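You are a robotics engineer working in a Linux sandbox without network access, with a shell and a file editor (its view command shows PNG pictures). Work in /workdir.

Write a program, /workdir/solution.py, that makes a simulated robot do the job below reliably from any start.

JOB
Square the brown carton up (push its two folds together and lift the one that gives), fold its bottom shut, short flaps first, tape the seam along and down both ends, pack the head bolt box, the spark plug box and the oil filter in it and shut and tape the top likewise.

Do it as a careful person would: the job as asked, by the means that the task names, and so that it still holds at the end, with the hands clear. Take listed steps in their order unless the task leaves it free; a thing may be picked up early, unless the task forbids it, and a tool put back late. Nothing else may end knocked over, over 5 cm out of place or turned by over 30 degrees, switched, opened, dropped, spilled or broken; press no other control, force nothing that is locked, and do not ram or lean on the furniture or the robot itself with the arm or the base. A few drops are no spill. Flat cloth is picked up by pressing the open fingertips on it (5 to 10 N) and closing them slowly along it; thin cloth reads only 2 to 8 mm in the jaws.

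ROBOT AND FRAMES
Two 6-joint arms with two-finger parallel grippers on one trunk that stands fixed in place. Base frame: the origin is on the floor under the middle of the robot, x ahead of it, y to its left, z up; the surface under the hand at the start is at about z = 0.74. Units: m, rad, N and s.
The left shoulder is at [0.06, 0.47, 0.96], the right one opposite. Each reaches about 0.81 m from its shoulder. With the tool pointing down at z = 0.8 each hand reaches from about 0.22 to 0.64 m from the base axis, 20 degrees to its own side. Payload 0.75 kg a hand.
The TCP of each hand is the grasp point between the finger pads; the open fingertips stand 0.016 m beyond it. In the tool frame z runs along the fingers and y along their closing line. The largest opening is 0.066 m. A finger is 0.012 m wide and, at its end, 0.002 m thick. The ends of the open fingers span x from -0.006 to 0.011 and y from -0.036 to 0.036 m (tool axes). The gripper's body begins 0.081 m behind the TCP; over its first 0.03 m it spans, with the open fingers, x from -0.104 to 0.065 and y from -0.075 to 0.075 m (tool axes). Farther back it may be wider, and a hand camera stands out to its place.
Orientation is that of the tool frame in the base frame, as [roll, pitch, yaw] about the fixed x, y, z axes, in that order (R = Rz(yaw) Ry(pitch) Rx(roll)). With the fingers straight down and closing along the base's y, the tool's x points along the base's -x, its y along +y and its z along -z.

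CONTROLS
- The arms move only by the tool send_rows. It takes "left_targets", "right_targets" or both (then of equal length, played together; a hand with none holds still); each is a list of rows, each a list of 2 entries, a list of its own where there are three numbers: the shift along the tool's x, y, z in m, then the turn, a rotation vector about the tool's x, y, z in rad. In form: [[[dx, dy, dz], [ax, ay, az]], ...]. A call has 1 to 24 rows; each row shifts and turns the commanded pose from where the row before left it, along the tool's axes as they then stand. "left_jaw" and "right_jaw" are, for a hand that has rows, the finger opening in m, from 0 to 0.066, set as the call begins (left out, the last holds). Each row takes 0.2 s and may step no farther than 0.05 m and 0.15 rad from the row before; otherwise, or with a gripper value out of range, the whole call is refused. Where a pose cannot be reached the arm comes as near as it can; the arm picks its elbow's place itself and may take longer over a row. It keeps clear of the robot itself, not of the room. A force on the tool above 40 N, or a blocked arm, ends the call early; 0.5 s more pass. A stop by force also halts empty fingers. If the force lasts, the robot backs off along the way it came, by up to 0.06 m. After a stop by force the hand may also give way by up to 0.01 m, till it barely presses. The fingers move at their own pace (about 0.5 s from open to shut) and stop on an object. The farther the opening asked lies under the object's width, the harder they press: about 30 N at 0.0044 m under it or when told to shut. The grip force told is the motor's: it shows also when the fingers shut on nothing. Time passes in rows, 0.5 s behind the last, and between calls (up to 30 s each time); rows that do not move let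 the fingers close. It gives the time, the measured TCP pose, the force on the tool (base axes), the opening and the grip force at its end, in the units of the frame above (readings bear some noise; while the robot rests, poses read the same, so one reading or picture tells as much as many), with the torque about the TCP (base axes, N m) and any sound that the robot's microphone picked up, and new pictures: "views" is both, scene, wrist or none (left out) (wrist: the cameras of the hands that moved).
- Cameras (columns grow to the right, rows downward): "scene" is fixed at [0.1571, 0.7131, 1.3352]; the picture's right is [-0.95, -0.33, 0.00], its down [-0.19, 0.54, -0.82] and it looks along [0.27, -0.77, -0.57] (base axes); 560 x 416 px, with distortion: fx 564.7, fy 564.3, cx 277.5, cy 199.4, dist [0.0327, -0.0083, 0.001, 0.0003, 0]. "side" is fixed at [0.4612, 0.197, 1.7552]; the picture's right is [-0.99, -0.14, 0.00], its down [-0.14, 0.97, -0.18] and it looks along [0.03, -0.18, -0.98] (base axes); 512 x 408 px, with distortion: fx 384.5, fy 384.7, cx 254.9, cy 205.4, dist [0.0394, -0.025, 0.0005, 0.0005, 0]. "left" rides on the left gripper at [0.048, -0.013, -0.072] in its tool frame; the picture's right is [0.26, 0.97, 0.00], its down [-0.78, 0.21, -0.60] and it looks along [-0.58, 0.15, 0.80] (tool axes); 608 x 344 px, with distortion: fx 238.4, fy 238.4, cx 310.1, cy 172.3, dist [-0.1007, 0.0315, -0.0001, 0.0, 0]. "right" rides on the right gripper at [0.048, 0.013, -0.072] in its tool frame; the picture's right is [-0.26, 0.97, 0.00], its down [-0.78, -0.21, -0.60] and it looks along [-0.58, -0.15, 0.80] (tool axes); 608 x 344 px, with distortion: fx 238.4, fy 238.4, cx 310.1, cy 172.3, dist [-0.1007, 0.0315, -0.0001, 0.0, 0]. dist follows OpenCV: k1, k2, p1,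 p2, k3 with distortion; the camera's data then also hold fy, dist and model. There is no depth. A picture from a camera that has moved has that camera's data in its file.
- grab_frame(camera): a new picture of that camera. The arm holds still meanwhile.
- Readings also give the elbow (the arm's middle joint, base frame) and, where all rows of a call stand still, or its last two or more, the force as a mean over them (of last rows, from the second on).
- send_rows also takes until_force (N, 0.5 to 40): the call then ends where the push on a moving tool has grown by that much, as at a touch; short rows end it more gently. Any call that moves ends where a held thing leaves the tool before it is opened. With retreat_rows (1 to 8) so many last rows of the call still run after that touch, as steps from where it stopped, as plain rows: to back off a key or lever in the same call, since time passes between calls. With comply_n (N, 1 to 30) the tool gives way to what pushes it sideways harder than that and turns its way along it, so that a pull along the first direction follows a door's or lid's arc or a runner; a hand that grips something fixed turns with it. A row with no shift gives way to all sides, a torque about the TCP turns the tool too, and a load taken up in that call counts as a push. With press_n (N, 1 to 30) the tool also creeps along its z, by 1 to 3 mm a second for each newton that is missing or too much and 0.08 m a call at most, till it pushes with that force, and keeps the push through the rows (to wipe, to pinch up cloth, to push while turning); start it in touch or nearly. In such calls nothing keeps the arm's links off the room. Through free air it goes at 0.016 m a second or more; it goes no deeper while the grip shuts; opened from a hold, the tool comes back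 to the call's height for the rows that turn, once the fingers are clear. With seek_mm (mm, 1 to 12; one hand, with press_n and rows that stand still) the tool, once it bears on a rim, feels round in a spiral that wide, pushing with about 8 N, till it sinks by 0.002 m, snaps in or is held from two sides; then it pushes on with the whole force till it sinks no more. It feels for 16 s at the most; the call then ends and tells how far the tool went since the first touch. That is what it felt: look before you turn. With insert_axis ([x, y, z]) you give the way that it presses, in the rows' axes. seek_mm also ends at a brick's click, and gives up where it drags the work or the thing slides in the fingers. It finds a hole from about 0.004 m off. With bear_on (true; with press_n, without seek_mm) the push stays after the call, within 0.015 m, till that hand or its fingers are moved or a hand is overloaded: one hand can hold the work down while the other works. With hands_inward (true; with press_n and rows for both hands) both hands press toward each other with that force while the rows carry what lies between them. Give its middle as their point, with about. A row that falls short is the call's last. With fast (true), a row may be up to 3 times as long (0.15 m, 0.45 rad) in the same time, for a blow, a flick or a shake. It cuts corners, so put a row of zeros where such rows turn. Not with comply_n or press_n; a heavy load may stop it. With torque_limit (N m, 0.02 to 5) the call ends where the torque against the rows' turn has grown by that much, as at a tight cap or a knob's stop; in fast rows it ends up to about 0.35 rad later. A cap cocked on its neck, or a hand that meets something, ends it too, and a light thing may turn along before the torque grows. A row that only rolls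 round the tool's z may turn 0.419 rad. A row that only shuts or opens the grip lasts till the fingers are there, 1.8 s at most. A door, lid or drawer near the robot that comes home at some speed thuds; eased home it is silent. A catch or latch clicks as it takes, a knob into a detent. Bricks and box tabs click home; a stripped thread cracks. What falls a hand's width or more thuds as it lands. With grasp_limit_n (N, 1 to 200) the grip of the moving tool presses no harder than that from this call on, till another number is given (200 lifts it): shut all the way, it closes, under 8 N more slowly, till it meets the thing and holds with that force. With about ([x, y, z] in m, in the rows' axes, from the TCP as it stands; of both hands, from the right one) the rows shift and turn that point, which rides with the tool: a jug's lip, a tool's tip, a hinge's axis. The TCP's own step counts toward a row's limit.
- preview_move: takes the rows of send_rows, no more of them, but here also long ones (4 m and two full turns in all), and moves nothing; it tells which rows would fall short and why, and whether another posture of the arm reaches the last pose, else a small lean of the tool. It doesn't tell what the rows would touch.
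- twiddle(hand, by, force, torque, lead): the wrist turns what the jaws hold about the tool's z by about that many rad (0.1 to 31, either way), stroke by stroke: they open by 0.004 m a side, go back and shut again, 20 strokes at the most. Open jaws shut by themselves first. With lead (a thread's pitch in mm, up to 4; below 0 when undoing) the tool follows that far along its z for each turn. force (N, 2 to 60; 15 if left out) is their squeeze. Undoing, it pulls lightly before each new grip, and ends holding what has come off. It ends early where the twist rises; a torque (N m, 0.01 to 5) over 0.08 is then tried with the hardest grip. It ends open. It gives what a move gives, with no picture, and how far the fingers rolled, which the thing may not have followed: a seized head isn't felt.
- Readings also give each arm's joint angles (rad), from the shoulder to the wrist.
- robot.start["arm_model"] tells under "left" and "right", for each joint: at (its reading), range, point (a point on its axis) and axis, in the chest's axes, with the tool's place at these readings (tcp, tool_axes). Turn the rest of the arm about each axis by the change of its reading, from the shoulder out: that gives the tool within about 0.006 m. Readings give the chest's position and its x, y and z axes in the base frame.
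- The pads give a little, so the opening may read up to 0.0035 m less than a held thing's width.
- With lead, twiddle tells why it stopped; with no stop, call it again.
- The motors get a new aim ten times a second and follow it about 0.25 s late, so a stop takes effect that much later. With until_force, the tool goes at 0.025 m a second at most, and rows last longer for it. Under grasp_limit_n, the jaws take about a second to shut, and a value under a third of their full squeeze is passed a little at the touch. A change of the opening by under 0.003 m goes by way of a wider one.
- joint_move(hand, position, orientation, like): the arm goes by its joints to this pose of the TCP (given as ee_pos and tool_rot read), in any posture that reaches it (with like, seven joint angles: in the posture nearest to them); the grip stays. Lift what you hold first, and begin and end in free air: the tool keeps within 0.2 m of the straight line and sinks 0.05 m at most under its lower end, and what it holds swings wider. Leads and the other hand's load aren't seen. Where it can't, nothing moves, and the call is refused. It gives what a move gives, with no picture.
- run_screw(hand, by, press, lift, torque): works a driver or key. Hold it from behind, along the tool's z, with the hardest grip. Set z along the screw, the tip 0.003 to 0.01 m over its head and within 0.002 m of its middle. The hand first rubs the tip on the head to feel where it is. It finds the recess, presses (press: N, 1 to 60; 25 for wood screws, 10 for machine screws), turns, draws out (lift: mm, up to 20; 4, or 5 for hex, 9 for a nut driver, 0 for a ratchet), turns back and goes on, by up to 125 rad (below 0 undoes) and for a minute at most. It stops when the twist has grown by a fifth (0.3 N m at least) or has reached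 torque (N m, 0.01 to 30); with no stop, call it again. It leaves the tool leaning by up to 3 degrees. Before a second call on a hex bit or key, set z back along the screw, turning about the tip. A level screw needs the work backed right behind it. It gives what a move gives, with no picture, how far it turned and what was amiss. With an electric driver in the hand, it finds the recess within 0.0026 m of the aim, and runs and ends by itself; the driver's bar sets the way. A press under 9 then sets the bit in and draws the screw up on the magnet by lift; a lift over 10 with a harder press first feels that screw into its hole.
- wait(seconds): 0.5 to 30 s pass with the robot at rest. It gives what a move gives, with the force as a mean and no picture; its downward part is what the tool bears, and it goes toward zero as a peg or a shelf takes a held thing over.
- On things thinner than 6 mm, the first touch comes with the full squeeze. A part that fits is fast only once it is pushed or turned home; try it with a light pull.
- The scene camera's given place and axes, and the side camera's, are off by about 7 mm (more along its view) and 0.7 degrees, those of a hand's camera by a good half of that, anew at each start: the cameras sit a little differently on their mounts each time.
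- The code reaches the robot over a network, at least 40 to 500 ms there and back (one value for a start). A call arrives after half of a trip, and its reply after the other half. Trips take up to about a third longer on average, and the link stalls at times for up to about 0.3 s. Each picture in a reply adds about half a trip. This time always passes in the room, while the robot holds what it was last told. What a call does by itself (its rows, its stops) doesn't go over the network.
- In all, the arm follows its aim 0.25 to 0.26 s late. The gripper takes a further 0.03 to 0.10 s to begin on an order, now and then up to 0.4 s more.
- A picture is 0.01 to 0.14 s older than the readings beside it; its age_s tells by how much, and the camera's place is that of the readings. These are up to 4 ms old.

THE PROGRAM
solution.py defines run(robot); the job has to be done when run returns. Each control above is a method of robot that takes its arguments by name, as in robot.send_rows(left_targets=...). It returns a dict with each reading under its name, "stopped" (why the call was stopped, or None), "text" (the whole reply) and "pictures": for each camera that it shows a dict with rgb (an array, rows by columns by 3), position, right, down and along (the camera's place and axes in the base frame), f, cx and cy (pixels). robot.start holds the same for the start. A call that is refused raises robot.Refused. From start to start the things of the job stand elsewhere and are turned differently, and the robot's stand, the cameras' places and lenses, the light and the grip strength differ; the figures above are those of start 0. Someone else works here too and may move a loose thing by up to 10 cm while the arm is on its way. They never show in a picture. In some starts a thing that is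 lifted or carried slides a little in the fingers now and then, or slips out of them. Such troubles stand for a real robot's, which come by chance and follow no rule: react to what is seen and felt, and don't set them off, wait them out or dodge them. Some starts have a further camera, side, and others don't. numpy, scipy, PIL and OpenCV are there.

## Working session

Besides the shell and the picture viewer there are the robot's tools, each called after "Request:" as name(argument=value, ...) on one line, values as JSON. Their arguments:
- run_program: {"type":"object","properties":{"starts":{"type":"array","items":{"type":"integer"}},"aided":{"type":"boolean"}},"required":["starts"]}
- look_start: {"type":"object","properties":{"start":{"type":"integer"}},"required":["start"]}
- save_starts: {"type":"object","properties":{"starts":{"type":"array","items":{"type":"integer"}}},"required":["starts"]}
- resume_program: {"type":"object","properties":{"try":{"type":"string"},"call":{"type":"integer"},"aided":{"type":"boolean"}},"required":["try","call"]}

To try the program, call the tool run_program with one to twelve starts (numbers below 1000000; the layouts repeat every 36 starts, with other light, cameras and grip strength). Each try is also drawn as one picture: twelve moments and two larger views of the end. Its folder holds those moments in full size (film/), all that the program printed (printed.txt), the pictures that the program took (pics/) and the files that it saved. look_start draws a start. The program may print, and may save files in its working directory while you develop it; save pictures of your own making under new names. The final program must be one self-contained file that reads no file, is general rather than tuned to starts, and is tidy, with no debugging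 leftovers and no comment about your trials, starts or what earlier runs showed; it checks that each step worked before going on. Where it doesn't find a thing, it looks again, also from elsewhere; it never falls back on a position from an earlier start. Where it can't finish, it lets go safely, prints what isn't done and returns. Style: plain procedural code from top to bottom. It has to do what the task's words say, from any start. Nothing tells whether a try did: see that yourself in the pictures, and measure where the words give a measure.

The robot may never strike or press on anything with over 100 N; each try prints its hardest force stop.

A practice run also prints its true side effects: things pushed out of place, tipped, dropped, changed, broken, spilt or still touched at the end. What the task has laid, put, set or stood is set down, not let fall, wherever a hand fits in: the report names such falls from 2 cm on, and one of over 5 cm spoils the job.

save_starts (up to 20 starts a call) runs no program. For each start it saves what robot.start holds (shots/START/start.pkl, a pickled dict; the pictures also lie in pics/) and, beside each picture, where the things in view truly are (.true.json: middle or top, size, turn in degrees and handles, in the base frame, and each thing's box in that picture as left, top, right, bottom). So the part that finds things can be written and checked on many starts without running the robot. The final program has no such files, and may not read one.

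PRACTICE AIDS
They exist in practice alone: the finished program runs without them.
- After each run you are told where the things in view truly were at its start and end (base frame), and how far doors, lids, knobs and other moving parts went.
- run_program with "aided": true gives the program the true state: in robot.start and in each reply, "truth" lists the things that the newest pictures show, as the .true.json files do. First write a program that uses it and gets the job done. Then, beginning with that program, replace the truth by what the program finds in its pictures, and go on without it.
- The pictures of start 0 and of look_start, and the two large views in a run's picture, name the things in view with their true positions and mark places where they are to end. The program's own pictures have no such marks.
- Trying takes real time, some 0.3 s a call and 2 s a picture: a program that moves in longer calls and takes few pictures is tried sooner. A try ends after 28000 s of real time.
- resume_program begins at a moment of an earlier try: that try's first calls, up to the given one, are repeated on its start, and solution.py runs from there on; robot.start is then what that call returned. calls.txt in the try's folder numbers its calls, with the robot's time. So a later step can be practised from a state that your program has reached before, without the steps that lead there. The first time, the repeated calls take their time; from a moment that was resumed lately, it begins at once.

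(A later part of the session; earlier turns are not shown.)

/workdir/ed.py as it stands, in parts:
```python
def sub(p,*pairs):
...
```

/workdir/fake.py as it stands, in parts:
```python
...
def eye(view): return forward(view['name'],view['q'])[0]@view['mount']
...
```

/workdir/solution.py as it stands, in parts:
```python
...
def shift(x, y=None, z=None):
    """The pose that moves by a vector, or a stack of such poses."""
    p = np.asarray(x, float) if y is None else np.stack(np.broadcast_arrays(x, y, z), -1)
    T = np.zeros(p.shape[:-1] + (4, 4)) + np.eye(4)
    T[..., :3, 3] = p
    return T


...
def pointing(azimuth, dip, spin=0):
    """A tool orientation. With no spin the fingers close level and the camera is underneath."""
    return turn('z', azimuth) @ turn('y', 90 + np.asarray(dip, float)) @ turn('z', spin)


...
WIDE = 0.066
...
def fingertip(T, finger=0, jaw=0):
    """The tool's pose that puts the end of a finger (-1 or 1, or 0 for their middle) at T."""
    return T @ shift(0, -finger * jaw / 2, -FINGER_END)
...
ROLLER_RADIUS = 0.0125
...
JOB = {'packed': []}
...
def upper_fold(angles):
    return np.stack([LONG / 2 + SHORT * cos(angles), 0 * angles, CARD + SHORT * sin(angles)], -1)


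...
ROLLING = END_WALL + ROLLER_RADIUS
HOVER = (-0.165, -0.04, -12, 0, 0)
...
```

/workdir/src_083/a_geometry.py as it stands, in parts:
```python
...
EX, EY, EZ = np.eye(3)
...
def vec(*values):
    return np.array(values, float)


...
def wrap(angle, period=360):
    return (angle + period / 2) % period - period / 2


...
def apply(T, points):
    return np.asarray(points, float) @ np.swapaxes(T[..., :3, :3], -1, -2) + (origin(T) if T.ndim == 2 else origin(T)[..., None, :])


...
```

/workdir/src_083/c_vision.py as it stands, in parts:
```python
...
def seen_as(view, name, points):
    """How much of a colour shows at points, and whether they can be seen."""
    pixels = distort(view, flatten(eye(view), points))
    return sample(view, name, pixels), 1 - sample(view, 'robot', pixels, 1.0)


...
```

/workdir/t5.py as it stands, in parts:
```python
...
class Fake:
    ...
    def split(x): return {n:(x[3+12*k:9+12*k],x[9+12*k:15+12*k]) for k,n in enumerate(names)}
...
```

```bash
cd /workdir; ./mk2.py final; python3 g3.py; wc solution.py; cat ed.py; cat mk2.py
```

```text
unused ['wrap', 'run', 'EY']
dups []
measure_held_gun unused {'doubt'} undefined set()
tape_is_on unused {'visible'} undefined set()
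2255 lines; longest 159 over 140: 28
['\n\n\n\n# ---------------------------------------------------------------- the flaps'] [')\n# ---------------------------------------------------------------- seeing', ')\n\n# ---------------------------------------------------------------- taping']
  2254  13856 106577 solution.py
def sub(p,*pairs):
    p='/workdir/'+(p if '/' in p or p.endswith('.py') else __import__('glob').glob('/workdir/src/%s_*.py'%p)[0][9:])
    s=open(p).read()
    for a,b in pairs:
        if isinstance(a,tuple):
            i=s.index(a[0]); j=s.index(a[1],i+1) if a[1] else len(s); s=s[:i]+b+s[j:]
        else:
            assert s.count(a)==1,(p,a,s.count(a))
            s=s.replace(a,b)
    open(p,'w').write(s)
#!/usr/bin/env python3
# mk2.py [dev files...] [@run:mark] | final
import sys,base64,pickle,glob,re
out=''.join(open(f).read() for f in sorted(glob.glob('/workdir/src/*.py')));res='RESUME=[]\n'
if sys.argv[1:]==['final']:
    out=''.join(l for l in out.splitlines(True) if not l.strip().startswith('dbg')); assert 'dbg' not in out
    out=out.rstrip('\n')+'\n'
else:
    out+=open('/workdir/dev/hooks.py').read()
    for a in sys.argv[1:]:
        if a.startswith('@'):
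            run,m=a[1:].split(':'); d=sorted(glob.glob(f'/workdir/runs/{run}*'))[-1]; b=open(f'{d}/mark_{m}.pkl','rb').read()
            res+='RESUME.append(%r)\n'%base64.b64encode(b).decode(); print('resume',d.split('/')[-1],pickle.loads(b)['n'])
        else: out+=open(f'/workdir/dev/{a}.py').read()
    out+=res
open('/workdir/solution.py','w').write(out); compile(out,'s','exec')
```

```bash
cd /workdir; grep -n "def wrap" -A3 src/*.py; grep -n "wrap(" src/*.py dev/*.py | head; grep -n "EY" src/*.py | head; grep -n "def fit(" -A22 src/c_*.py; grep -n "[ =(]fit(" src/*.py; grep -n "doubt" src/h_*.py; grep -n "visible" src/h_*.py; for f in src/*.py; do echo $f; head -c 120 $f | od -c | head -1; tail -c 10 $f | od -c | head -1; done
```

```text
src/a_geometry.py:39:def wrap(angle, period=360):
src/a_geometry.py-40-    return (angle + period / 2) % period - period / 2
src/a_geometry.py-41-
src/a_geometry.py-42-
src/a_geometry.py:39:def wrap(angle, period=360):
src/a_geometry.py:14:EX, EY, EZ = np.eye(3)
216:def fit(shape_of, views, guess, spread, reaches=(10, 6, 3, 3), eyes_of=None, start=None):
217-    """The figures near a guess whose shape fits the pictures best.
218-
219-    Also gives their standard errors and the share of the visible outline that was met.
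220-    """
221-    guess, spread = np.array(guess, float), np.array(spread, float)
222-    fixed = [eye(view) for view in views]
223-    eyes_of = eyes_of or (lambda figures: fixed)
224-    z = np.zeros(len(guess)) if start is None else (start - guess) / spread
225-    for reach in reaches:
226-        figures = guess + spread * z
227-        shape = shape_of(figures)
228-        edges = [outline(shape, view, T, reach) for view, T in zip(views, eyes_of(figures))]
229-        scale = max(reach / 4, 0.8)
230-
231-        def residuals(z):
232-            error = np.concatenate(misses(shape_of(guess + spread * z), views, eyes_of(guess + spread * z), edges))
233-            return np.r_[np.sign(error) * np.sqrt(np.log1p((error / scale) ** 2)) * 0.7, z]
234-
235-        solved = least_squares(residuals, z, max_nfev=8, ftol=1e-3)
236-        z = solved.x
237-    figures = guess + spread * z
238-    met = (np.abs(np.concatenate(misses(shape_of(figures), views, eyes_of(figures), edges))) < 2).sum()
src/c_vision.py:216:def fit(shape_of, views, guess, spread, reaches=(10, 6, 3, 3), eyes_of=None, start=None):
src/e_looking.py:70:    figures, _, share = fit(lambda figures: tube_shape([*figures[:3], 2]), views, np.r_[place, np.zeros(36)], spread, (30, 20, 12, 6, 3, 3),
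src/e_looking.py:151:    place, doubt, share = fit(lambda place: thing_shape(name, lying(*place, height)), [view for view in views if view['name'] in HANDS][-2:],
src/e_looking.py:180:        place, _, share = fit(lambda place: thing_shape(name, lying(*place, height)), [take(camera)], known, (0.004, 0.004, 3), (12, 6, 3))
src/e_looking.py:205:        results.append(fit(shape_of, latest, scan_flaps(shape_of, latest, results[0][0]), spread, (16, 8, 4, 3)))
src/e_looking.py:212:                    results.append(fit(shape_of, latest, figures, spread, (16, 8, 4, 3)))
src/e_looking.py:216:            other = fit(shape_of, latest, scanned, spread, (16, 8, 4, 3))
src/e_looking.py:250:    place, _, share = fit(shape_of, views, known, (0.01, 0.01, 4), (14, 6, 4))
src/e_looking.py:253:        place, _, share = fit(shape_of, views, place, (0.02, 0.02, 6), (16, 8, 4))
src/h_tape.py:178:            results.append(fit(held_gun_shape, views, JOB['held'] + vec(swing_by, 0, 0, 0, 0, 0), (10, 3, 2, 0.008, 0.001, 0.008), (30, 16, 8, 4, 3)))
179:    figures, doubt, share = max(results, key=lambda result: result[2])
180:    dbg('HELD', figures * vec(1, 1, 1, 1000, 1000, 1000), doubt * vec(1, 1, 1, 1000, 1000, 1000), share, len(results)); dbg_save('held')
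314:    print('In doubt: the flaps are taped shut, but the tape is not seen down both ends.')
286:            values, visible = np.moveaxis([seen_as(views[-1], 'tape', apply(end, strip + vec(0, across, 0))) for across in (-0.05, -0.01, 0.01, 0.05)], 1, 0)
288:            dbg('TAPE', hand, np.round(values[1:3].max(0) - values[[0, 3]].mean(0), 2), values[[0, 3]].mean(), visible.min())
src/a_geometry.py
0000000   "   "   "   S   q   u   a   r   e   s       u   p       a    
0000000       f   i   l   l   e   d  \n  \n  \n
src/b_arms.py
0000000   #       -   -   -   -   -   -   -   -   -   -   -   -   -   -
0000000   N   G   E   R   _   E   N   D   )  \n
src/c_vision.py
0000000   #       -   -   -   -   -   -   -   -   -   -   -   -   -   -
0000000   s   )   ,       2   5   )  \n  \n  \n
src/d_things.py
0000000   #       -   -   -   -   -   -   -   -   -   -   -   -   -   -
0000000   )   .   m   i   n   (   )  \n  \n  \n
src/e_looking.py
0000000   #       -   -   -   -   -   -   -   -   -   -   -   -   -   -
0000000   m   o   v   e   d   '   )  \n  \n  \n
src/f_carton.py
0000000   #       -   -   -   -   -   -   -   -   -   -   -   -   -   -
0000000   ,       S   H   U   T   )  \n  \n  \n
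src/g_flaps.py
0000000  \n   #       -   -   -   -   -   -   -   -   -   -   -   -   -
0000000   t   a   n   d   i   n   g   (   )  \n
src/h_tape.py
0000000  \n   #       -   -   -   -   -   -   -   -   -   -   -   -   -
0000000   h       e   n   d   s   .   '   )  \n
src/i_packing.py
0000000  \n  \n   #       -   -   -   -   -   -   -   -   -   -   -   -
0000000   N   G   _   P   L   A   C   E   )  \n
src/j_job.py
0000000  \n  \n   #       -   -   -   -   -   -   -   -   -   -   -   -
0000000   d   b   g   _   e   n   d   (   )  \n
```

```bash
cd /workdir; awk 'length>140{print NR": "$0}' solution.py
```

```text
140:              'trunk': [(shift(-0.03, 0, 0.6), vec(0.205, 0.6, 0.245))] + [(shift(0.06, y, 0.83), vec(0.1, 0.1, 0.1)) for y in (-0.47, 0.47)]}
422:         between = [start + (goal - start) * part + spread * (chance.normal(size=6) * vec(0.25, 0.2, 0.25, 0.2, 0.3, 0.2) - vec(0, 0.25, 0, 0, 0, 0))
636:     return apply(T, np.vstack([np.column_stack([r * cos(around), r * sin(around), np.full(len(around), z)]) for r, z in zip(radii, heights)]))
862:         return [(paint, drum(T, (0.0255, 0.0255), (0, height - 0.005))), (paint, drum(T, (0.0255, 0.016), (height - 0.005, height - 0.001)))]
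895:         OBSTACLES[name] = [(T @ shift(-0.09, -0.017, -0.007), vec(0.064, 0.012, 0.022)), (T @ shift(0.065, 0, 0), vec(0.089, 0.0625, 0.029))]
1059:     place, doubt, share = fit(lambda place: thing_shape(name, lying(*place, height)), [view for view in views if view['name'] in HANDS][-2:],
1197:     lift = fingertip(frames[[0, 0, 0, *range(13)]] @ shift(upper_fold(stages)) @ shift(-past, 0, -drop) @ pointing(180, 70, spin), outer, WIDE)
1214:             options = [(abs(slant) / 150 + (64 - dip) / 40, slant, dip, spin) for slant in (0, 15, 30, -15) for dip in (64, 58, 50) for spin in (90, -90)]
1236:                for across in (0, -0.04, 0.04, -0.08, 0.08, -0.11, 0.11) for slant in (0, 35, -35) for dip in (72, 88, 55) for spin in (90, -90)]
1372:         options = [(0.6 + slant ** 2 / 9000, dip, spin, slant) for slant, dip in ((22, 30), (-22, 30), (36, 20), (-36, 20)) for spin in (0, 90, 180, -90)]
1412:     tilt_options = [(abs(first - 30) / 300 + abs(last - 22) / 300, first + (last - first) * rolled) for first in (20, 30, 40) for last in (10, 22, 35)]
1454:         end = choose_place(marks + [lambda T: plan_move(T)[1] + 0.15], wish, JOB['lower'], max(min(mark(JOB['carton']) for mark in marks), -1) + 0.12)
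1464:     options = [(abs(first - 30) / 300 + abs(last - 34) / 300, tilts * np.where(tilts > 0, first, last)) for first in (15, 30, 40) for last in (25, 34, 40)]
1507:     return {hand: best(hand, lambda spin: short_flap_way(hand, T, 65, spin), [(0, 90), (0, -90)], PINCH_JAW, (), ('carton',)) for hand in HANDS}
1543:     angles = np.maximum(np.r_[[first.min()] * 3, np.linspace(first.min(), 0, 4)[1:] * (first.min() < 0), np.linspace(max(first.min(), 0), 90, 12)[1:]],
1557:     options = [(abs(slant + 20) / 150 + (dip - 42) / 100, slant, dip, spin) for slant in (-20, -12, -32) for dip in (42, 52) for spin in (90, -90)]
1625:     steadying = [(abs(along - 0.03) * 3 + abs(dip - 60) / 100, along, dip, spin) for along in (0.03, 0.055) for dip in (60, 45, 75) for spin in (0, 180)]
1660: GUN_SPHERES = np.array([[-0.13, -0.017, 0, 0.02], [-0.05, -0.017, 0, 0.02], [0.036, 0.01, 0, 0.052], [0.1, -0.01, 0, 0.033], [0.1415, -0.05, 0, 0.02]])
1720: SEAM = [HOVER, (-ROLLING, -0.065, -12, 3.5, 0), (-ROLLING, 0, -12, 3.5, 0), (-0.06, ROLLER_RADIUS, 10, 1, 3.5), (0, ROLLER_RADIUS, 30, 1, 3.5),
1721:         (0.1, ROLLER_RADIUS, 45, 1, 3.5), (0.14, -0.005, 58, 0, 0), (0.12, -0.05, 58, 0, 0), (0.16, -0.05, 58, 0, 0), (0.13, 0.08, 25, 0, 0)]
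1798:     crowding = {skew: max(0.06 - clearance(apply(JOB['gun home'] @ turn('z', skew), GUN_SPHERES[:, :3]), ()), 0) for skew in range(-15, 16, 3)}
1827:             results.append(fit(held_gun_shape, views, JOB['held'] + vec(swing_by, 0, 0, 0, 0, 0), (10, 3, 2, 0.008, 0.001, 0.008), (30, 16, 8, 4, 3)))
1879:     heard = [roll((along, ROLLER_RADIUS, lean, push, 3.5), step=0.007) for along, lean, push in ((-0.02, 23, 0.3), (0.02, 33, 1), (0.06, 40, 1), (0.1, 45, 1))]
1927:         strip = np.array([(0, 0, -down) for down in np.arange(0.014, 0.04, 0.005)] + [(along, 0, 0) for along in np.arange(0.014, 0.12, 0.008)])
1931:             values, visible = np.moveaxis([seen_as(views[-1], 'tape', apply(end, strip + vec(0, across, 0))) for across in (-0.05, -0.01, 0.01, 0.05)], 1, 0)
2064:     places = np.array(list(product(np.arange(JOB['near edge'] + 0.035, 0.46, 0.02), T[1, 3] + np.arange(0.165, 0.32, 0.015), range(0, 180, 30))))
2071:     usable = ((from_board.min(1) > 0.006) | (from_board.max(1) < -0.012)) & (free > 0.025) & (feet[..., 0].min(1) > JOB['near edge'] - 0.015)
2076:     """A mark for getting a part into the carton, the hand that has to move it next, that hand's plan, and the place to which it goes first."""
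```

```bash
cd /workdir; cat > e90.py <<'EOF'
exec(open('/workdir/ed.py').read())
import glob,re
sub('a',(('def wrap(','\n\n\ndef '),'@@'))
sub('a',('@@\n\n\n',''),('EX, EY, EZ = np.eye(3)','EX, EZ = np.array([[1.0, 0, 0], [0, 0, 1.0]])'))
sub('c',(', eyes_of=None, start=None):',', eyes_of=None):'),('z = np.zeros(len(guess)) if start is None else (start - guess) / spread','z = np.zeros(len(guess))'))
sub('h',('figures, doubt, share = max(results, key=lambda result: result[2])','figures, _, share = max(results, key=lambda result: result[2])'),
 (" doubt * vec(1, 1, 1, 1000, 1000, 1000),",""),
 ("values, visible = np.moveaxis([seen_as(views[-1], 'tape', apply(end, strip + vec(0, across, 0))) for across in (-0.05, -0.01, 0.01, 0.05)], 1, 0)",
  "values = np.array([seen_as(views[-1], 'tape', apply(end, strip + vec(0, y, 0)))[0] for y in (-0.05, -0.01, 0.01, 0.05)])"),
 (", visible.min())",")"))
fs=sorted(glob.glob('src/*.py'))
for f in fs:
    s=open(f).read().strip('\n')+'\n\n\n'
    open(f,'w').write(s)
EOF
python3 e90.py; sed -n 66,74p src/e_looking.py; grep -n "start=" src/*.py | head; grep -n "def seen_as" -A14 src/*.py; sed -n 278,296p src/h_tape.py; grep -n "EY\|wrap(" f7.py f6.py fake.py dev/hooks.py | head
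```

```text
    def errors(figures):
        return dict(zip(names, figures[3:].reshape(3, 2, 6)))

    figures, _, share = fit(lambda figures: tube_shape([*figures[:3], 2]), views, np.r_[place, np.zeros(36)], spread, (30, 20, 12, 6, 3, 3),
                            lambda figures: [eye(view, *errors(figures)[view['name']]) for view in views])
    dbg('calibrated', figures[:3], share, figures[3:] * 1000)
    if share < 0.85:
        return False
src/c_vision.py:79:def seen_as(view, name, points):
src/c_vision.py-80-    """How much of a colour shows at points, and whether they can be seen."""
src/c_vision.py-81-    pixels = distort(view, flatten(eye(view), points))
src/c_vision.py-82-    return sample(view, name, pixels), 1 - sample(view, 'robot', pixels, 1.0)
src/c_vision.py-83-
src/c_vision.py-84-
src/c_vision.py-85-def block(T, half):
src/c_vision.py-86-    return apply(T, np.array([[x, y, z] for z in (-1, 1) for x, y in ((-1, -1), (1, -1), (1, 1), (-1, 1))]) * half)
src/c_vision.py-87-
src/c_vision.py-88-
src/c_vision.py-89-def drum(T, radii, heights):
src/c_vision.py-90-    around = np.arange(0, 360, 18)
src/c_vision.py-91-    return apply(T, np.vstack([np.column_stack([r * cos(around), r * sin(around), np.full(len(around), z)]) for r, z in zip(radii, heights)]))
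src/c_vision.py-92-
src/c_vision.py-93-
    """Looks whether the tape lies along the whole seam and down both ends."""
    for hand in HANDS:
        end = JOB['carton'] @ turn('z', 90 - 90 * SIDE[hand]) @ shift(-END_WALL, 0, LID)
        strip = np.array([(0, 0, -down) for down in np.arange(0.014, 0.04, 0.005)] + [(along, 0, 0) for along in np.arange(0.014, 0.12, 0.008)])
        views = []
        while len(views) < 3:
            views.append(look(hand, origin(end), 0.27, views, steep=0, toward=axis(end, 0)))
            values = np.array([seen_as(views[-1], 'tape', apply(end, strip + vec(0, y, 0)))[0] for y in (-0.05, -0.01, 0.01, 0.05)])
            taped = values[1:3].max(0) - values[[0, 3]].mean(0) > 0.08
            dbg('TAPE', hand, np.round(values[1:3].max(0) - values[[0, 3]].mean(0), 2), values[[0, 3]].mean())
            if (~taped).sum() < 2:
                break
        else:
            return False
    return True


def tape_seam():
    if JOB['upper'][2:].min() > 62 and tape_is_on():
```

```bash
cd /workdir; ./mk2.py; cat ff.sh; sed -n 1,25p f7.py; (timeout 100 ./ff.sh f7.py 2>&1 | tail -20); ./mk2.py final; python3 g3.py
```

```text
#!/bin/bash
cd /workdir; export OMP_NUM_THREADS=1; (timeout ${2:-560} python3 $1 0 > v/f0.txt 2>&1 & timeout ${2:-560} python3 $1 1 > v/f1.txt 2>&1; wait); sort -n v/f0.txt v/f1.txt
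exec(open('/workdir/fake.py').read())
_mp=move_part
def move_part(name,hand,plan):
    w=plan['way']; d=origin(w[3])-origin(w[2]); ax=unit(axis(w[2],1)*vec(1,1,0))
    NOTE.append('[%s %s drag %d/%d r%.2f]'%(name[:2],hand[0],1000*np.cross(EZ,ax)@d,1000*ax@d,np.linalg.norm((origin(w[3])-SHOULDER[hand])[:2]))); _mp(name,hand,plan)
def packall():
    for n in GOODS: pack(n)
def a():
    JOB.pop('tube',None); note_carton(standing(max(0.41,JOB['near edge']+0.06),-0.21,-90,SHUT),90,[0,0,-60,0],SHUT)
trial([a,lambda:bring_carton([packing_mark],PACKING_PLACE),packall],list(range(36))[int(sys.argv[1])::2])
unused ['run']
dups []
2253 lines; longest 159 over 140: 27
[] []
```

```bash
cd /workdir; pkill -f f7.py; cat v/f0.txt v/f1.txt | cut -c1-200 | head; cp solution.py before_wrap.py; cat > wrapl.py <<'EOF'
import glob,tokenize,io,ast
LIM=140
for f in sorted(glob.glob('src/*.py')):
    for _ in range(40):
        s=open(f).read(); L=s.split('\n')
        toks=list(tokenize.generate_tokens(io.StringIO(s).readline))
        done=True
        stack=[];cands={}
        for i,t in enumerate(toks):
            r,c=t.start
            if stack and i and toks[i-1].end[0]==r and (toks[i-1].string==',' or t.string in('for','if','+','&','and','or','@')):
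                cands.setdefault(r,[]).append((len(stack),c,stack[-1],t.string))
            if t.type==tokenize.OP and t.string in '([{': stack.append(t.end[1])
            elif t.type==tokenize.OP and t.string in ')]}': stack.pop()
        for r,l in enumerate(L,1):
            if len(l)>LIM and not l.strip().startswith('dbg'):
                cs=[x for x in cands.get(r,[]) if x[1]<=LIM and x[2]+len(l)-x[1]<=LIM and x[1]>x[2]+25]
                if not cs: continue
                d,c,ind,_s=min(cs,key=lambda x:(x[0],x[3]!='for',-x[1] if x[3]!='for' else x[1]))
                L[r-1:r]=[l[:c].rstrip(),' '*ind+l[c:]]
                open(f,'w').write('\n'.join(L)); done=False; break
        if done: break
EOF
python3 wrapl.py; ./mk2.py final; python3 -c "
import ast;print(ast.dump(ast.parse(open('solution.py').read()))==ast.dump(ast.parse(open('before_wrap.py').read())))"; diff before_wrap.py solution.py | grep '^>' | cut -c1-150; awk 'length>140{print NR": "$0}' solution.py
```

```text
 0 | | | >0.33,0.01,0 [he l drag 0/0 r0.53] 1.0 [he r drag 0/0 r0.55] 0.2 >0.33,0.01,0 [sp l drag 0/0 r0.45] 1.0 [sp r drag 0/0 r0.55] 0.3 >0.33,0.01,0 [oi l drag 0/0 r0.37] 1.0 [oi r drag 0/0 r0.55] 
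 2 | | | >0.33,0.01,30 [he l drag 0/0 r0.41] 1.0 [he r drag 0/0 r0.55] 0.2 >0.33,0.01,0 [sp l drag 0/0 r0.42] 1.0 [sp r drag 0/0 r0.55] 0.3 >0.33,0.01,90 [oi l drag 0/0 r0.44] 1.0 [oi r drag 0/0 r0.55
 4 | | | >0.36,-0.00,0 [he l drag -169/-9 r0.57] 0.3 [he r drag 0/0 r0.56] 0.2 >0.34,0.01,0 [sp l drag 0/19 r0.57] 0.4 [sp r drag 0/0 r0.56] 0.3 >0.34,0.01,90 [oi l drag 0/0 r0.52] 1.0 [oi r drag 0/0 
 6 | | | >0.32,-0.00,0 [he l drag 0/0 r0.43] 0.9 [he r drag 0/0 r0.54] 0.2 >0.32,-0.00,0 [sp l drag 0/0 r0.45] 0.9 [sp r drag 0/0 r0.53] 0.3 >0.32,0.01,90 [oi l drag 0/0 r0.47] 1.0 [oi r drag 0/0 r0.5
 8 | | | >0.33,-0.00,0 [he l drag 0/-20 r0.56] 0.6 [he r drag 0/0 r0.54] 0.2 >0.33,0.01,0 [sp l drag 0/0 r0.50] 1.0 [sp r drag 0/0 r0.55] 0.3 >0.33,0.01,90 [oi l drag 0/0 r0.42] 1.0 [oi r drag 0/0 r0.
10 | | | >0.33,0.01,0 [he l drag 0/0 r0.45] 1.0 [he r drag 0/0 r0.56] 0.2 >0.31,0.01,30 [sp l drag 0/0 r0.52] 1.0 [sp r drag 0/0 r0.54] 0.3 >0.31,0.01,30 [oi l drag 0/0 r0.59] 1.0 [oi r drag 0/0 r0.54
12 | | | >0.30,0.03,120 [he l drag 0/0 r0.50] 0.9 [he r drag 0/0 r0.55] 0.2 >0.30,0.03,120 [sp l drag 0/0 r0.53] 0.7 [sp r drag 0/0 r0.55] 0.3 >0.30,0.01,90 [oi l drag 0/0 r0.56] 1.0 [oi r drag 0/0 r0
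14 | | | >0.33,0.01,0 [he l drag 0/0 r0.47] 1.0 [he r drag 0/0 r0.55] 0.2 >0.33,0.01,0 [sp l drag 0/0 r0.52] 1.0 [sp r drag 0/0 r0.55] 0.3 >0.33,0.01,0 [oi l drag 0/0 r0.58] 1.0 [oi r drag 0/0 r0.55] 
16 | | | >0.35,-0.00,0 [he l drag 0/0 r0.43] 1.0 [he r drag 0/0 r0.55] 0.2 >0.33,0.01,0 [sp l drag 0/0 r0.50] 1.0 [sp r drag 0/0 r0.55] 0.3 >0.33,0.01,90 [oi l drag 0/0 r0.57] 1.0 [oi r drag 0/0 r0.55
18 | | | >0.33,0.01,0 [he l drag 0/0 r0.42] 1.0 [he r drag 0/0 r0.56] 0.2 >0.31,0.01,30 [sp l drag 0/0 r0.49] 1.0 [sp r drag 0/0 r0.54] 0.3 >0.31,0.01,30 [oi l drag 0/0 r0.57] 1.0 [oi r drag 0/0 r0.54
True
>              'trunk': [(shift(-0.03, 0, 0.6), vec(0.205, 0.6, 0.245))]
>              + [(shift(0.06, y, 0.83), vec(0.1, 0.1, 0.1)) for y in (-0.47, 0.47)]}
>         between = [start + (goal - start) * part
>                    + spread * (chance.normal(size=6) * vec(0.25, 0.2, 0.25, 0.2, 0.3, 0.2) - vec(0, 0.25, 0, 0, 0, 0))
>     return apply(T, np.vstack([np.column_stack([r * cos(around), r * sin(around), np.full(len(around), z)])
>                                for r, z in zip(radii, heights)]))
>         return [(paint, drum(T, (0.0255, 0.0255), (0, height - 0.005))),
>                 (paint, drum(T, (0.0255, 0.016), (height - 0.005, height - 0.001)))]
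>         OBSTACLES[name] = [(T @ shift(-0.09, -0.017, -0.007), vec(0.064, 0.012, 0.022)),
>                            (T @ shift(0.065, 0, 0), vec(0.089, 0.0625, 0.029))]
>     place, doubt, share = fit(lambda place: thing_shape(name, lying(*place, height)),
>                               [view for view in views if view['name'] in HANDS][-2:],
>     lift = fingertip(frames[[0, 0, 0, *range(13)]] @ shift(upper_fold(stages)) @ shift(-past, 0, -drop) @ pointing(180, 70, spin), outer,
>                      WIDE)
>             options = [(abs(slant) / 150 + (64 - dip) / 40, slant, dip, spin)
>                        for slant in (0, 15, 30, -15) for dip in (64, 58, 50) for spin in (90, -90)]
>                for across in (0, -0.04, 0.04, -0.08, 0.08, -0.11, 0.11)
>                for slant in (0, 35, -35) for dip in (72, 88, 55) for spin in (90, -90)]
>         options = [(0.6 + slant ** 2 / 9000, dip, spin, slant)
>                    for slant, dip in ((22, 30), (-22, 30), (36, 20), (-36, 20)) for spin in (0, 90, 180, -90)]
>     tilt_options = [(abs(first - 30) / 300 + abs(last - 22) / 300, first + (last - first) * rolled)
>                     for first in (20, 30, 40) for last in (10, 22, 35)]
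>         end = choose_place(marks + [lambda T: plan_move(T)[1] + 0.15], wish, JOB['lower'],
>                            max(min(mark(JOB['carton']) for mark in marks), -1) + 0.12)
>     options = [(abs(first - 30) / 300 + abs(last - 34) / 300, tilts * np.where(tilts > 0, first, last))
>                for first in (15, 30, 40) for last in (25, 34, 40)]
>     return {hand: best(hand, lambda spin: short_flap_way(hand, T, 65, spin), [(0, 90), (0, -90)], PINCH_JAW, (), ('carton',))
>             for hand in HANDS}
>     angles = np.maximum(np.r_[[first.min()] * 3, np.linspace(first.min(), 0, 4)[1:] * (first.min() < 0),
>                               np.linspace(max(first.min(), 0), 90, 12)[1:]],
>     options = [(abs(slant + 20) / 150 + (dip - 42) / 100, slant, dip, spin)
>                for slant in (-20, -12, -32) for dip in (42, 52) for spin in (90, -90)]
>     steadying = [(abs(along - 0.03) * 3 + abs(dip - 60) / 100, along, dip, spin)
>                  for along in (0.03, 0.055) for dip in (60, 45, 75) for spin in (0, 180)]
> GUN_SPHERES = np.array([[-0.13, -0.017, 0, 0.02], [-0.05, -0.017, 0, 0.02], [0.036, 0.01, 0, 0.052], [0.1, -0.01, 0, 0.033],
>                         [0.1415, -0.05, 0, 0.02]])
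> SEAM = [HOVER, (-ROLLING, -0.065, -12, 3.5, 0), (-ROLLING, 0, -12, 3.5, 0), (-0.06, ROLLER_RADIUS, 10, 1, 3.5),
>         (0, ROLLER_RADIUS, 30, 1, 3.5),
>         (0.1, ROLLER_RADIUS, 45, 1, 3.5), (0.14, -0.005, 58, 0, 0), (0.12, -0.05, 58, 0, 0), (0.16, -0.05, 58, 0, 0),
>         (0.13, 0.08, 25, 0, 0)]
>     crowding = {skew: max(0.06 - clearance(apply(JOB['gun home'] @ turn('z', skew), GUN_SPHERES[:, :3]), ()), 0)
>                 for skew in range(-15, 16, 3)}
>             results.append(fit(held_gun_shape, views, JOB['held'] + vec(swing_by, 0, 0, 0, 0, 0), (10, 3, 2, 0.008, 0.001, 0.008),
>                                (30, 16, 8, 4, 3)))
>     heard = [roll((along, ROLLER_RADIUS, lean, push, 3.5), step=0.007)
>              for along, lean, push in ((-0.02, 23, 0.3), (0.02, 33, 1), (0.06, 40, 1), (0.1, 45, 1))]
>         strip = np.array([(0, 0, -down) for down in np.arange(0.014, 0.04, 0.005)]
>                          + [(along, 0, 0) for along in np.arange(0.014, 0.12, 0.008)])
>     places = np.array(list(product(np.arange(JOB['near edge'] + 0.035, 0.46, 0.02), T[1, 3] + np.arange(0.165, 0.32, 0.015),
>                                    range(0, 180, 30))))
2094:     usable = ((from_board.min(1) > 0.006) | (from_board.max(1) < -0.012)) & (free > 0.025) & (feet[..., 0].min(1) > JOB['near edge'] - 0.015)
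2099:     """A mark for getting a part into the carton, the hand that has to move it next, that hand's plan, and the place to which it goes first."""
```

```bash
cd /workdir; cat > e91.py <<'EOF'
exec(open('/workdir/ed.py').read())
sub('h',(("SEAM = [HOVER","25, 0, 0)]"),"""SEAM = [HOVER, (-ROLLING, -0.065, -12, 3.5, 0), (-ROLLING, 0, -12, 3.5, 0), (-0.06, ROLLER_RADIUS, 10, 1, 3.5),
        (0, ROLLER_RADIUS, 30, 1, 3.5), (0.1, ROLLER_RADIUS, 45, 1, 3.5), (0.14, -0.005, 58, 0, 0), (0.12, -0.05, 58, 0, 0),
        (0.16, -0.05, 58, 0, 0), (0.13, 0.08, """))
sub('f',("    lift = fingertip(frames[[0, 0, 0, *range(13)]] @ shift(upper_fold(stages)) @ shift(-past, 0, -drop) @ pointing(180, 70, spin), outer,\n                     WIDE)",
"    lift = fingertip(frames[[0, 0, 0, *range(13)]] @ shift(upper_fold(stages)) @ shift(-past, 0, -drop) @ pointing(180, 70, spin),\n                     outer, WIDE)"))
sub('i',("    usable = ((from_board.min(1) > 0.006) | (from_board.max(1) < -0.012)) & (free > 0.025) & (feet[..., 0].min(1) > JOB['near edge'] - 0.015)",
"    usable = (((from_board.min(1) > 0.006) | (from_board.max(1) < -0.012)) & (free > 0.025)\n              & (feet[..., 0].min(1) > JOB['near edge'] - 0.015))"),
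("A mark for getting a part into the carton, the hand that has to move it next, that hand's plan, and the place to which it goes first.","A mark for getting a part into the carton, the hand that moves it next, that hand's plan, and the place where it goes first."))
EOF
python3 e91.py; ./mk2.py final; python3 g3.py; python3 -c "
import ast
def d(f):
    t=ast.parse(open(f).read())
    for n in ast.walk(t):
        if isinstance(n,ast.FunctionDef) and ast.get_docstring(n): n.body=n.body[1:]
    return ast.dump(t)
print(d('solution.py')==d('before_wrap.py'))"; rm -rf src_084; cp -r src src_084; cp solution.py solution_084.py
```

```text
unused ['run']
dups []
2278 lines; longest 140 over 140: 0
[] []
True
```

Request:
run_program(starts=[108,109,112,129,131,132,133,135,137,138,139,141])

```text
start 108: the program ran to its end; ended at 1459 s after 692 calls; force stops 0; side effects: none; picture: runs/084_start108/film.png
truly, at the start (base frame, m): brown carton middle [0.434, -0.055, 0.742], turned -100.0 degrees; head bolt box middle [0.543, 0.262, 0.763], turned -105.0 degrees; brown carton inside top [0.39, -0.047, 0.818], turned -100.0 degrees; spark plug box middle [0.465, 0.282, 0.761], turned -105.0 degrees; oil filter middle [0.389, 0.302, 0.775], turned -105.0 degrees; brown carton front bottom flap middle [0.346, -0.04, 0.742], turned to 0.0 degrees (shut 90.0, open 0.0); brown carton left bottom flap middle [0.356, -0.006, 0.748], turned to 0.0 degrees (shut 90.0, open 0.0); brown carton back bottom flap middle [0.321, -0.187, 0.751], turned to 0.0 degrees (shut 90.0, open 0.0); brown carton left wall middle [0.44, -0.02, 0.748], turned to 2.0 degrees (shut 90.0, open 0.0); brown carton back wall middle [0.408, -0.202, 0.751], turned to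 178.0 degrees (shut 90.0, open 0.0); order board middle [0.46, 0.283, 0.749], turned -105.0 degrees; brown carton left top flap middle [0.524, -0.035, 0.748], turned to 0.0 degrees (shut 90.0, open 0.0); brown carton front top flap middle [0.521, -0.07, 0.742], turned to 0.0 degrees (shut 90.0, open 0.0); brown carton back top flap middle [0.496, -0.218, 0.751], turned to 0.0 degrees (shut 90.0, open 0.0); red tape gun middle [0.447, -0.394, 0.769], turned 0.0 degrees
truly, at the end (base frame, m): brown carton middle [0.442, -0.115, 0.792], turned -46.0 degrees; head bolt box middle [0.416, -0.2, 0.762], turned -136.0 degrees; brown carton inside top [0.386, -0.168, 0.748], turned -46.0 degrees; spark plug box middle [0.342, -0.175, 0.76], turned 134.0 degrees; oil filter middle [0.402, -0.142, 0.77], turned -107.0 degrees; brown carton back top flap middle [0.363, -0.199, 0.843], turned to 90.4 degrees (shut 90.0, open 0.0); brown carton right top flap middle [0.438, -0.225, 0.833], turned to 98.5 degrees (shut 90.0, open 0.0); red tape gun middle [0.452, -0.394, 0.769], turned -3.0 degrees; brown carton back wall middle [0.335, -0.225, 0.792], turned to 92.5 degrees (shut 90.0, open 0.0); brown carton right wall middle [0.465, -0.251, 0.792], turned to 87.5 degrees (shut 90.0, open 0.0); brown carton front top flap middle [0.414, -0.141, 0.843], turned to 90.4 degrees (shut 90.0, open 0.0); brown carton left top flap middle [0.339, -0.116, 0.838], turned to 92.0 degrees (shut 90.0, open 0.0); order board middle [0.461, 0.283, 0.749], turned -105.0 degrees; brown carton back bottom flap middle [0.363, -0.199, 0.742], turned to 90.0 degrees (shut 90.0, open 0.0); brown carton left wall middle [0.311, -0.089, 0.792], turned to 87.5 degrees (shut 90.0, open 0.0); brown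 carton front bottom flap middle [0.414, -0.141, 0.742], turned to 90.0 degrees (shut 90.0, open 0.0)
truly, parts that move: brown carton front bottom flap turns from 90 (shut) to 0 (open) degrees: 0 at the start, 0 to 90.5 on the way, 90 at the end; brown carton left bottom flap turns from 90 (shut) to 0 (open) degrees: 0 at the start, 0 to 162 on the way, 89.7 at the end; brown carton back bottom flap turns from 90 (shut) to 0 (open) degrees: 0 at the start, -0.4 to 90.5 on the way, 90 at the end; brown carton left wall turns from 90 (shut) to 0 (open) degrees: 2 at the start, 2 to 135 on the way, 87.5 at the end; brown carton back wall turns from 90 (shut) to 0 (open) degrees: 178 at the start, 45 to 178 on the way, 92.5 at the end; brown carton left top flap turns from 90 (shut) to 0 (open) degrees: 0 at the start, 0 to 149.5 on the way, 92 at the end; brown carton front top flap turns from 90 (shut) to 0 (open) degrees: 0 at the start, -2.8 to 90.4 on the way, 90.4 at the end; brown carton back top flap turns from 90 (shut) to 0 (open) degrees: 0 at the start, -116.5 to 90.5 on the way, 90.4 at the end
Trouble: the carton has been moved
The carton is packed and taped.

start 109: the program ran to its end; ended at 1658 s after 749 calls; force stops 0; side effects: none; picture: runs/084_start109/film.png
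truly, at the start (base frame, m): brown carton middle [0.418, -0.064, 0.742], turned -68.0 degrees; head bolt box middle [0.539, 0.242, 0.763], turned 174.0 degrees; brown carton inside top [0.377, -0.081, 0.818], turned -68.0 degrees; spark plug box middle [0.547, 0.321, 0.761], turned 174.0 degrees; oil filter middle [0.555, 0.4, 0.775], turned 174.0 degrees; order board middle [0.547, 0.326, 0.749], turned 174.0 degrees; brown carton left bottom flap middle [0.326, -0.064, 0.748], turned to 0.0 degrees (shut 90.0, open 0.0); brown carton front bottom flap middle [0.336, -0.098, 0.742], turned to 0.0 degrees (shut 90.0, open 0.0); brown carton left wall middle [0.405, -0.032, 0.748], turned to 2.0 degrees (shut 90.0, open 0.0); brown carton back bottom flap middle [0.393, -0.237, 0.751], turned to 0.0 degrees (shut 90.0, open 0.0); brown carton back wall middle [0.475, -0.203, 0.751], turned to 178.0 degrees (shut 90.0, open 0.0); brown carton left top flap middle [0.483, 0.0, 0.748], turned to 0.0 degrees (shut 90.0, open 0.0); brown carton front top flap middle [0.5, -0.031, 0.742], turned to 0.0 degrees (shut 90.0, open 0.0); brown carton back top flap middle [0.557, -0.169, 0.751], turned to 0.0 degrees (shut 90.0, open 0.0); red tape gun middle [0.428, -0.449, 0.769], turned -3.0 degrees
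truly, at the end (base frame, m): brown carton middle [0.444, -0.122, 0.792], turned -46.0 degrees; head bolt box middle [0.423, -0.208, 0.762], turned -136.0 degrees; brown carton inside top [0.388, -0.175, 0.748], turned -46.0 degrees; spark plug box middle [0.344, -0.183, 0.76], turned -46.0 degrees; oil filter middle [0.407, -0.149, 0.77], turned -112.0 degrees; brown carton back top flap middle [0.365, -0.206, 0.843], turned to 90.3 degrees (shut 90.0, open 0.0); brown carton right top flap middle [0.441, -0.232, 0.834], turned to 97.6 degrees (shut 90.0, open 0.0); red tape gun middle [0.433, -0.453, 0.769], turned -18.0 degrees; brown carton back wall middle [0.337, -0.233, 0.792], turned to 92.4 degrees (shut 90.0, open 0.0); brown carton right wall middle [0.468, -0.258, 0.792], turned to 87.6 degrees (shut 90.0, open 0.0); brown carton front top flap middle [0.416, -0.148, 0.843], turned to 90.4 degrees (shut 90.0, open 0.0); brown carton left top flap middle [0.34, -0.123, 0.838], turned to 91.8 degrees (shut 90.0, open 0.0); brown carton back bottom flap middle [0.365, -0.206, 0.742], turned to 90.0 degrees (shut 90.0, open 0.0); order board middle [0.548, 0.326, 0.749], turned 174.0 degrees; brown carton left wall middle [0.313, -0.097, 0.792], turned to 87.6 degrees (shut 90.0, open 0.0); brown carton front bottom flap middle [0.416, -0.148, 0.742], turned to 90.0 degrees (shut 90.0, open 0.0)
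truly, parts that move: brown carton left bottom flap turns from 90 (shut) to 0 (open) degrees: 0 at the start, 0 to 156.3 on the way, 89.7 at the end; brown carton front bottom flap turns from 90 (shut) to 0 (open) degrees: 0 at the start, 0 to 90.4 on the way, 90 at the end; brown carton left wall turns from 90 (shut) to 0 (open) degrees: 2 at the start, 2 to 135 on the way, 87.6 at the end; brown carton back bottom flap turns from 90 (shut) to 0 (open) degrees: 0 at the start, 0 to 90.5 on the way, 90 at the end; brown carton back wall turns from 90 (shut) to 0 (open) degrees: 178 at the start, 45 to 178 on the way, 92.4 at the end; brown carton left top flap turns from 90 (shut) to 0 (open) degrees: 0 at the start, 0 to 149.6 on the way, 91.8 at the end; brown carton front top flap turns from 90 (shut) to 0 (open) degrees: 0 at the start, -2.4 to 90.4 on the way, 90.4 at the end; brown carton back top flap turns from 90 (shut) to 0 (open) degrees: 0 at the start, -115 to 90.5 on the way, 90.3 at the end
Trouble: a finger slipped off its fold
Trouble: a move was cut short: stopped in row 9 (left hand): the held thing left the tool; the commanded pose is now the measured one
The spark plug box has slipped out of the fingers.
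Trouble: a move was cut short: stopped in row 11 (right hand): the held thing left the tool; the commanded pose is now the measured one
The spark plug box has slipped out of the fingers.
The carton is packed and taped.

start 112: the program ran to its end; ended at 1606 s after 813 calls; force stops 0; side effects: none; picture: runs/084_start112/film.png
truly, at the start (base frame, m): brown carton middle [0.455, -0.154, 0.742], turned -86.0 degrees; head bolt box middle [0.605, 0.078, 0.763], turned -136.0 degrees; brown carton inside top [0.41, -0.157, 0.818], turned -86.0 degrees; spark plug box middle [0.549, 0.135, 0.761], turned -136.0 degrees; oil filter middle [0.495, 0.192, 0.775], turned -136.0 degrees; brown carton left bottom flap middle [0.368, -0.124, 0.748], turned to 0.0 degrees (shut 90.0, open 0.0); brown carton front bottom flap middle [0.366, -0.16, 0.742], turned to 0.0 degrees (shut 90.0, open 0.0); order board middle [0.546, 0.139, 0.749], turned -136.0 degrees; brown carton left wall middle [0.452, -0.119, 0.748], turned to 2.0 degrees (shut 90.0, open 0.0); brown carton back bottom flap middle [0.377, -0.309, 0.751], turned to 0.0 degrees (shut 90.0, open 0.0); brown carton right bottom flap middle [0.383, -0.344, 0.744], turned to -0.0 degrees (shut 90.0, open 0.0); brown carton back wall middle [0.465, -0.303, 0.751], turned to 178.0 degrees (shut 90.0, open 0.0); brown carton left top flap middle [0.537, -0.113, 0.748], turned to 0.0 degrees (shut 90.0, open 0.0); brown carton right wall middle [0.468, -0.338, 0.744], turned to 2.0 degrees (shut 90.0, open 0.0); brown carton front top flap middle [0.543, -0.147, 0.742], turned to 0.0 degrees (shut 90.0, open 0.0); brown carton back top flap middle [0.554, -0.297, 0.751], turned to 0.0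 degrees (shut 90.0, open 0.0)
truly, at the end (base frame, m): brown carton middle [0.449, -0.113, 0.792], turned -45.0 degrees; head bolt box middle [0.428, -0.201, 0.762], turned -136.0 degrees; spark plug box middle [0.352, -0.175, 0.76], turned -43.0 degrees; oil filter middle [0.414, -0.142, 0.77], turned 41.0 degrees; brown carton back top flap middle [0.372, -0.199, 0.843], turned to 90.3 degrees (shut 90.0, open 0.0); brown carton right top flap middle [0.449, -0.223, 0.835], turned to 96.6 degrees (shut 90.0, open 0.0); brown carton back wall middle [0.345, -0.226, 0.792], turned to 92.5 degrees (shut 90.0, open 0.0); red tape gun middle [0.479, -0.474, 0.769], turned -19.0 degrees; brown carton right wall middle [0.476, -0.249, 0.792], turned to 87.5 degrees (shut 90.0, open 0.0); brown carton front top flap middle [0.422, -0.14, 0.843], turned to 90.4 degrees (shut 90.0, open 0.0); brown carton left top flap middle [0.346, -0.116, 0.838], turned to 91.6 degrees (shut 90.0, open 0.0); brown carton back bottom flap middle [0.372, -0.199, 0.742], turned to 90.0 degrees (shut 90.0, open 0.0); brown carton left wall middle [0.318, -0.09, 0.792], turned to 87.5 degrees (shut 90.0, open 0.0); brown carton front bottom flap middle [0.422, -0.14, 0.742], turned to 90.0 degrees (shut 90.0, open 0.0); brown carton left bottom flap middle [0.346, -0.116, 0.745], turned to 89.7 degrees (shut 90.0, open 0.0)
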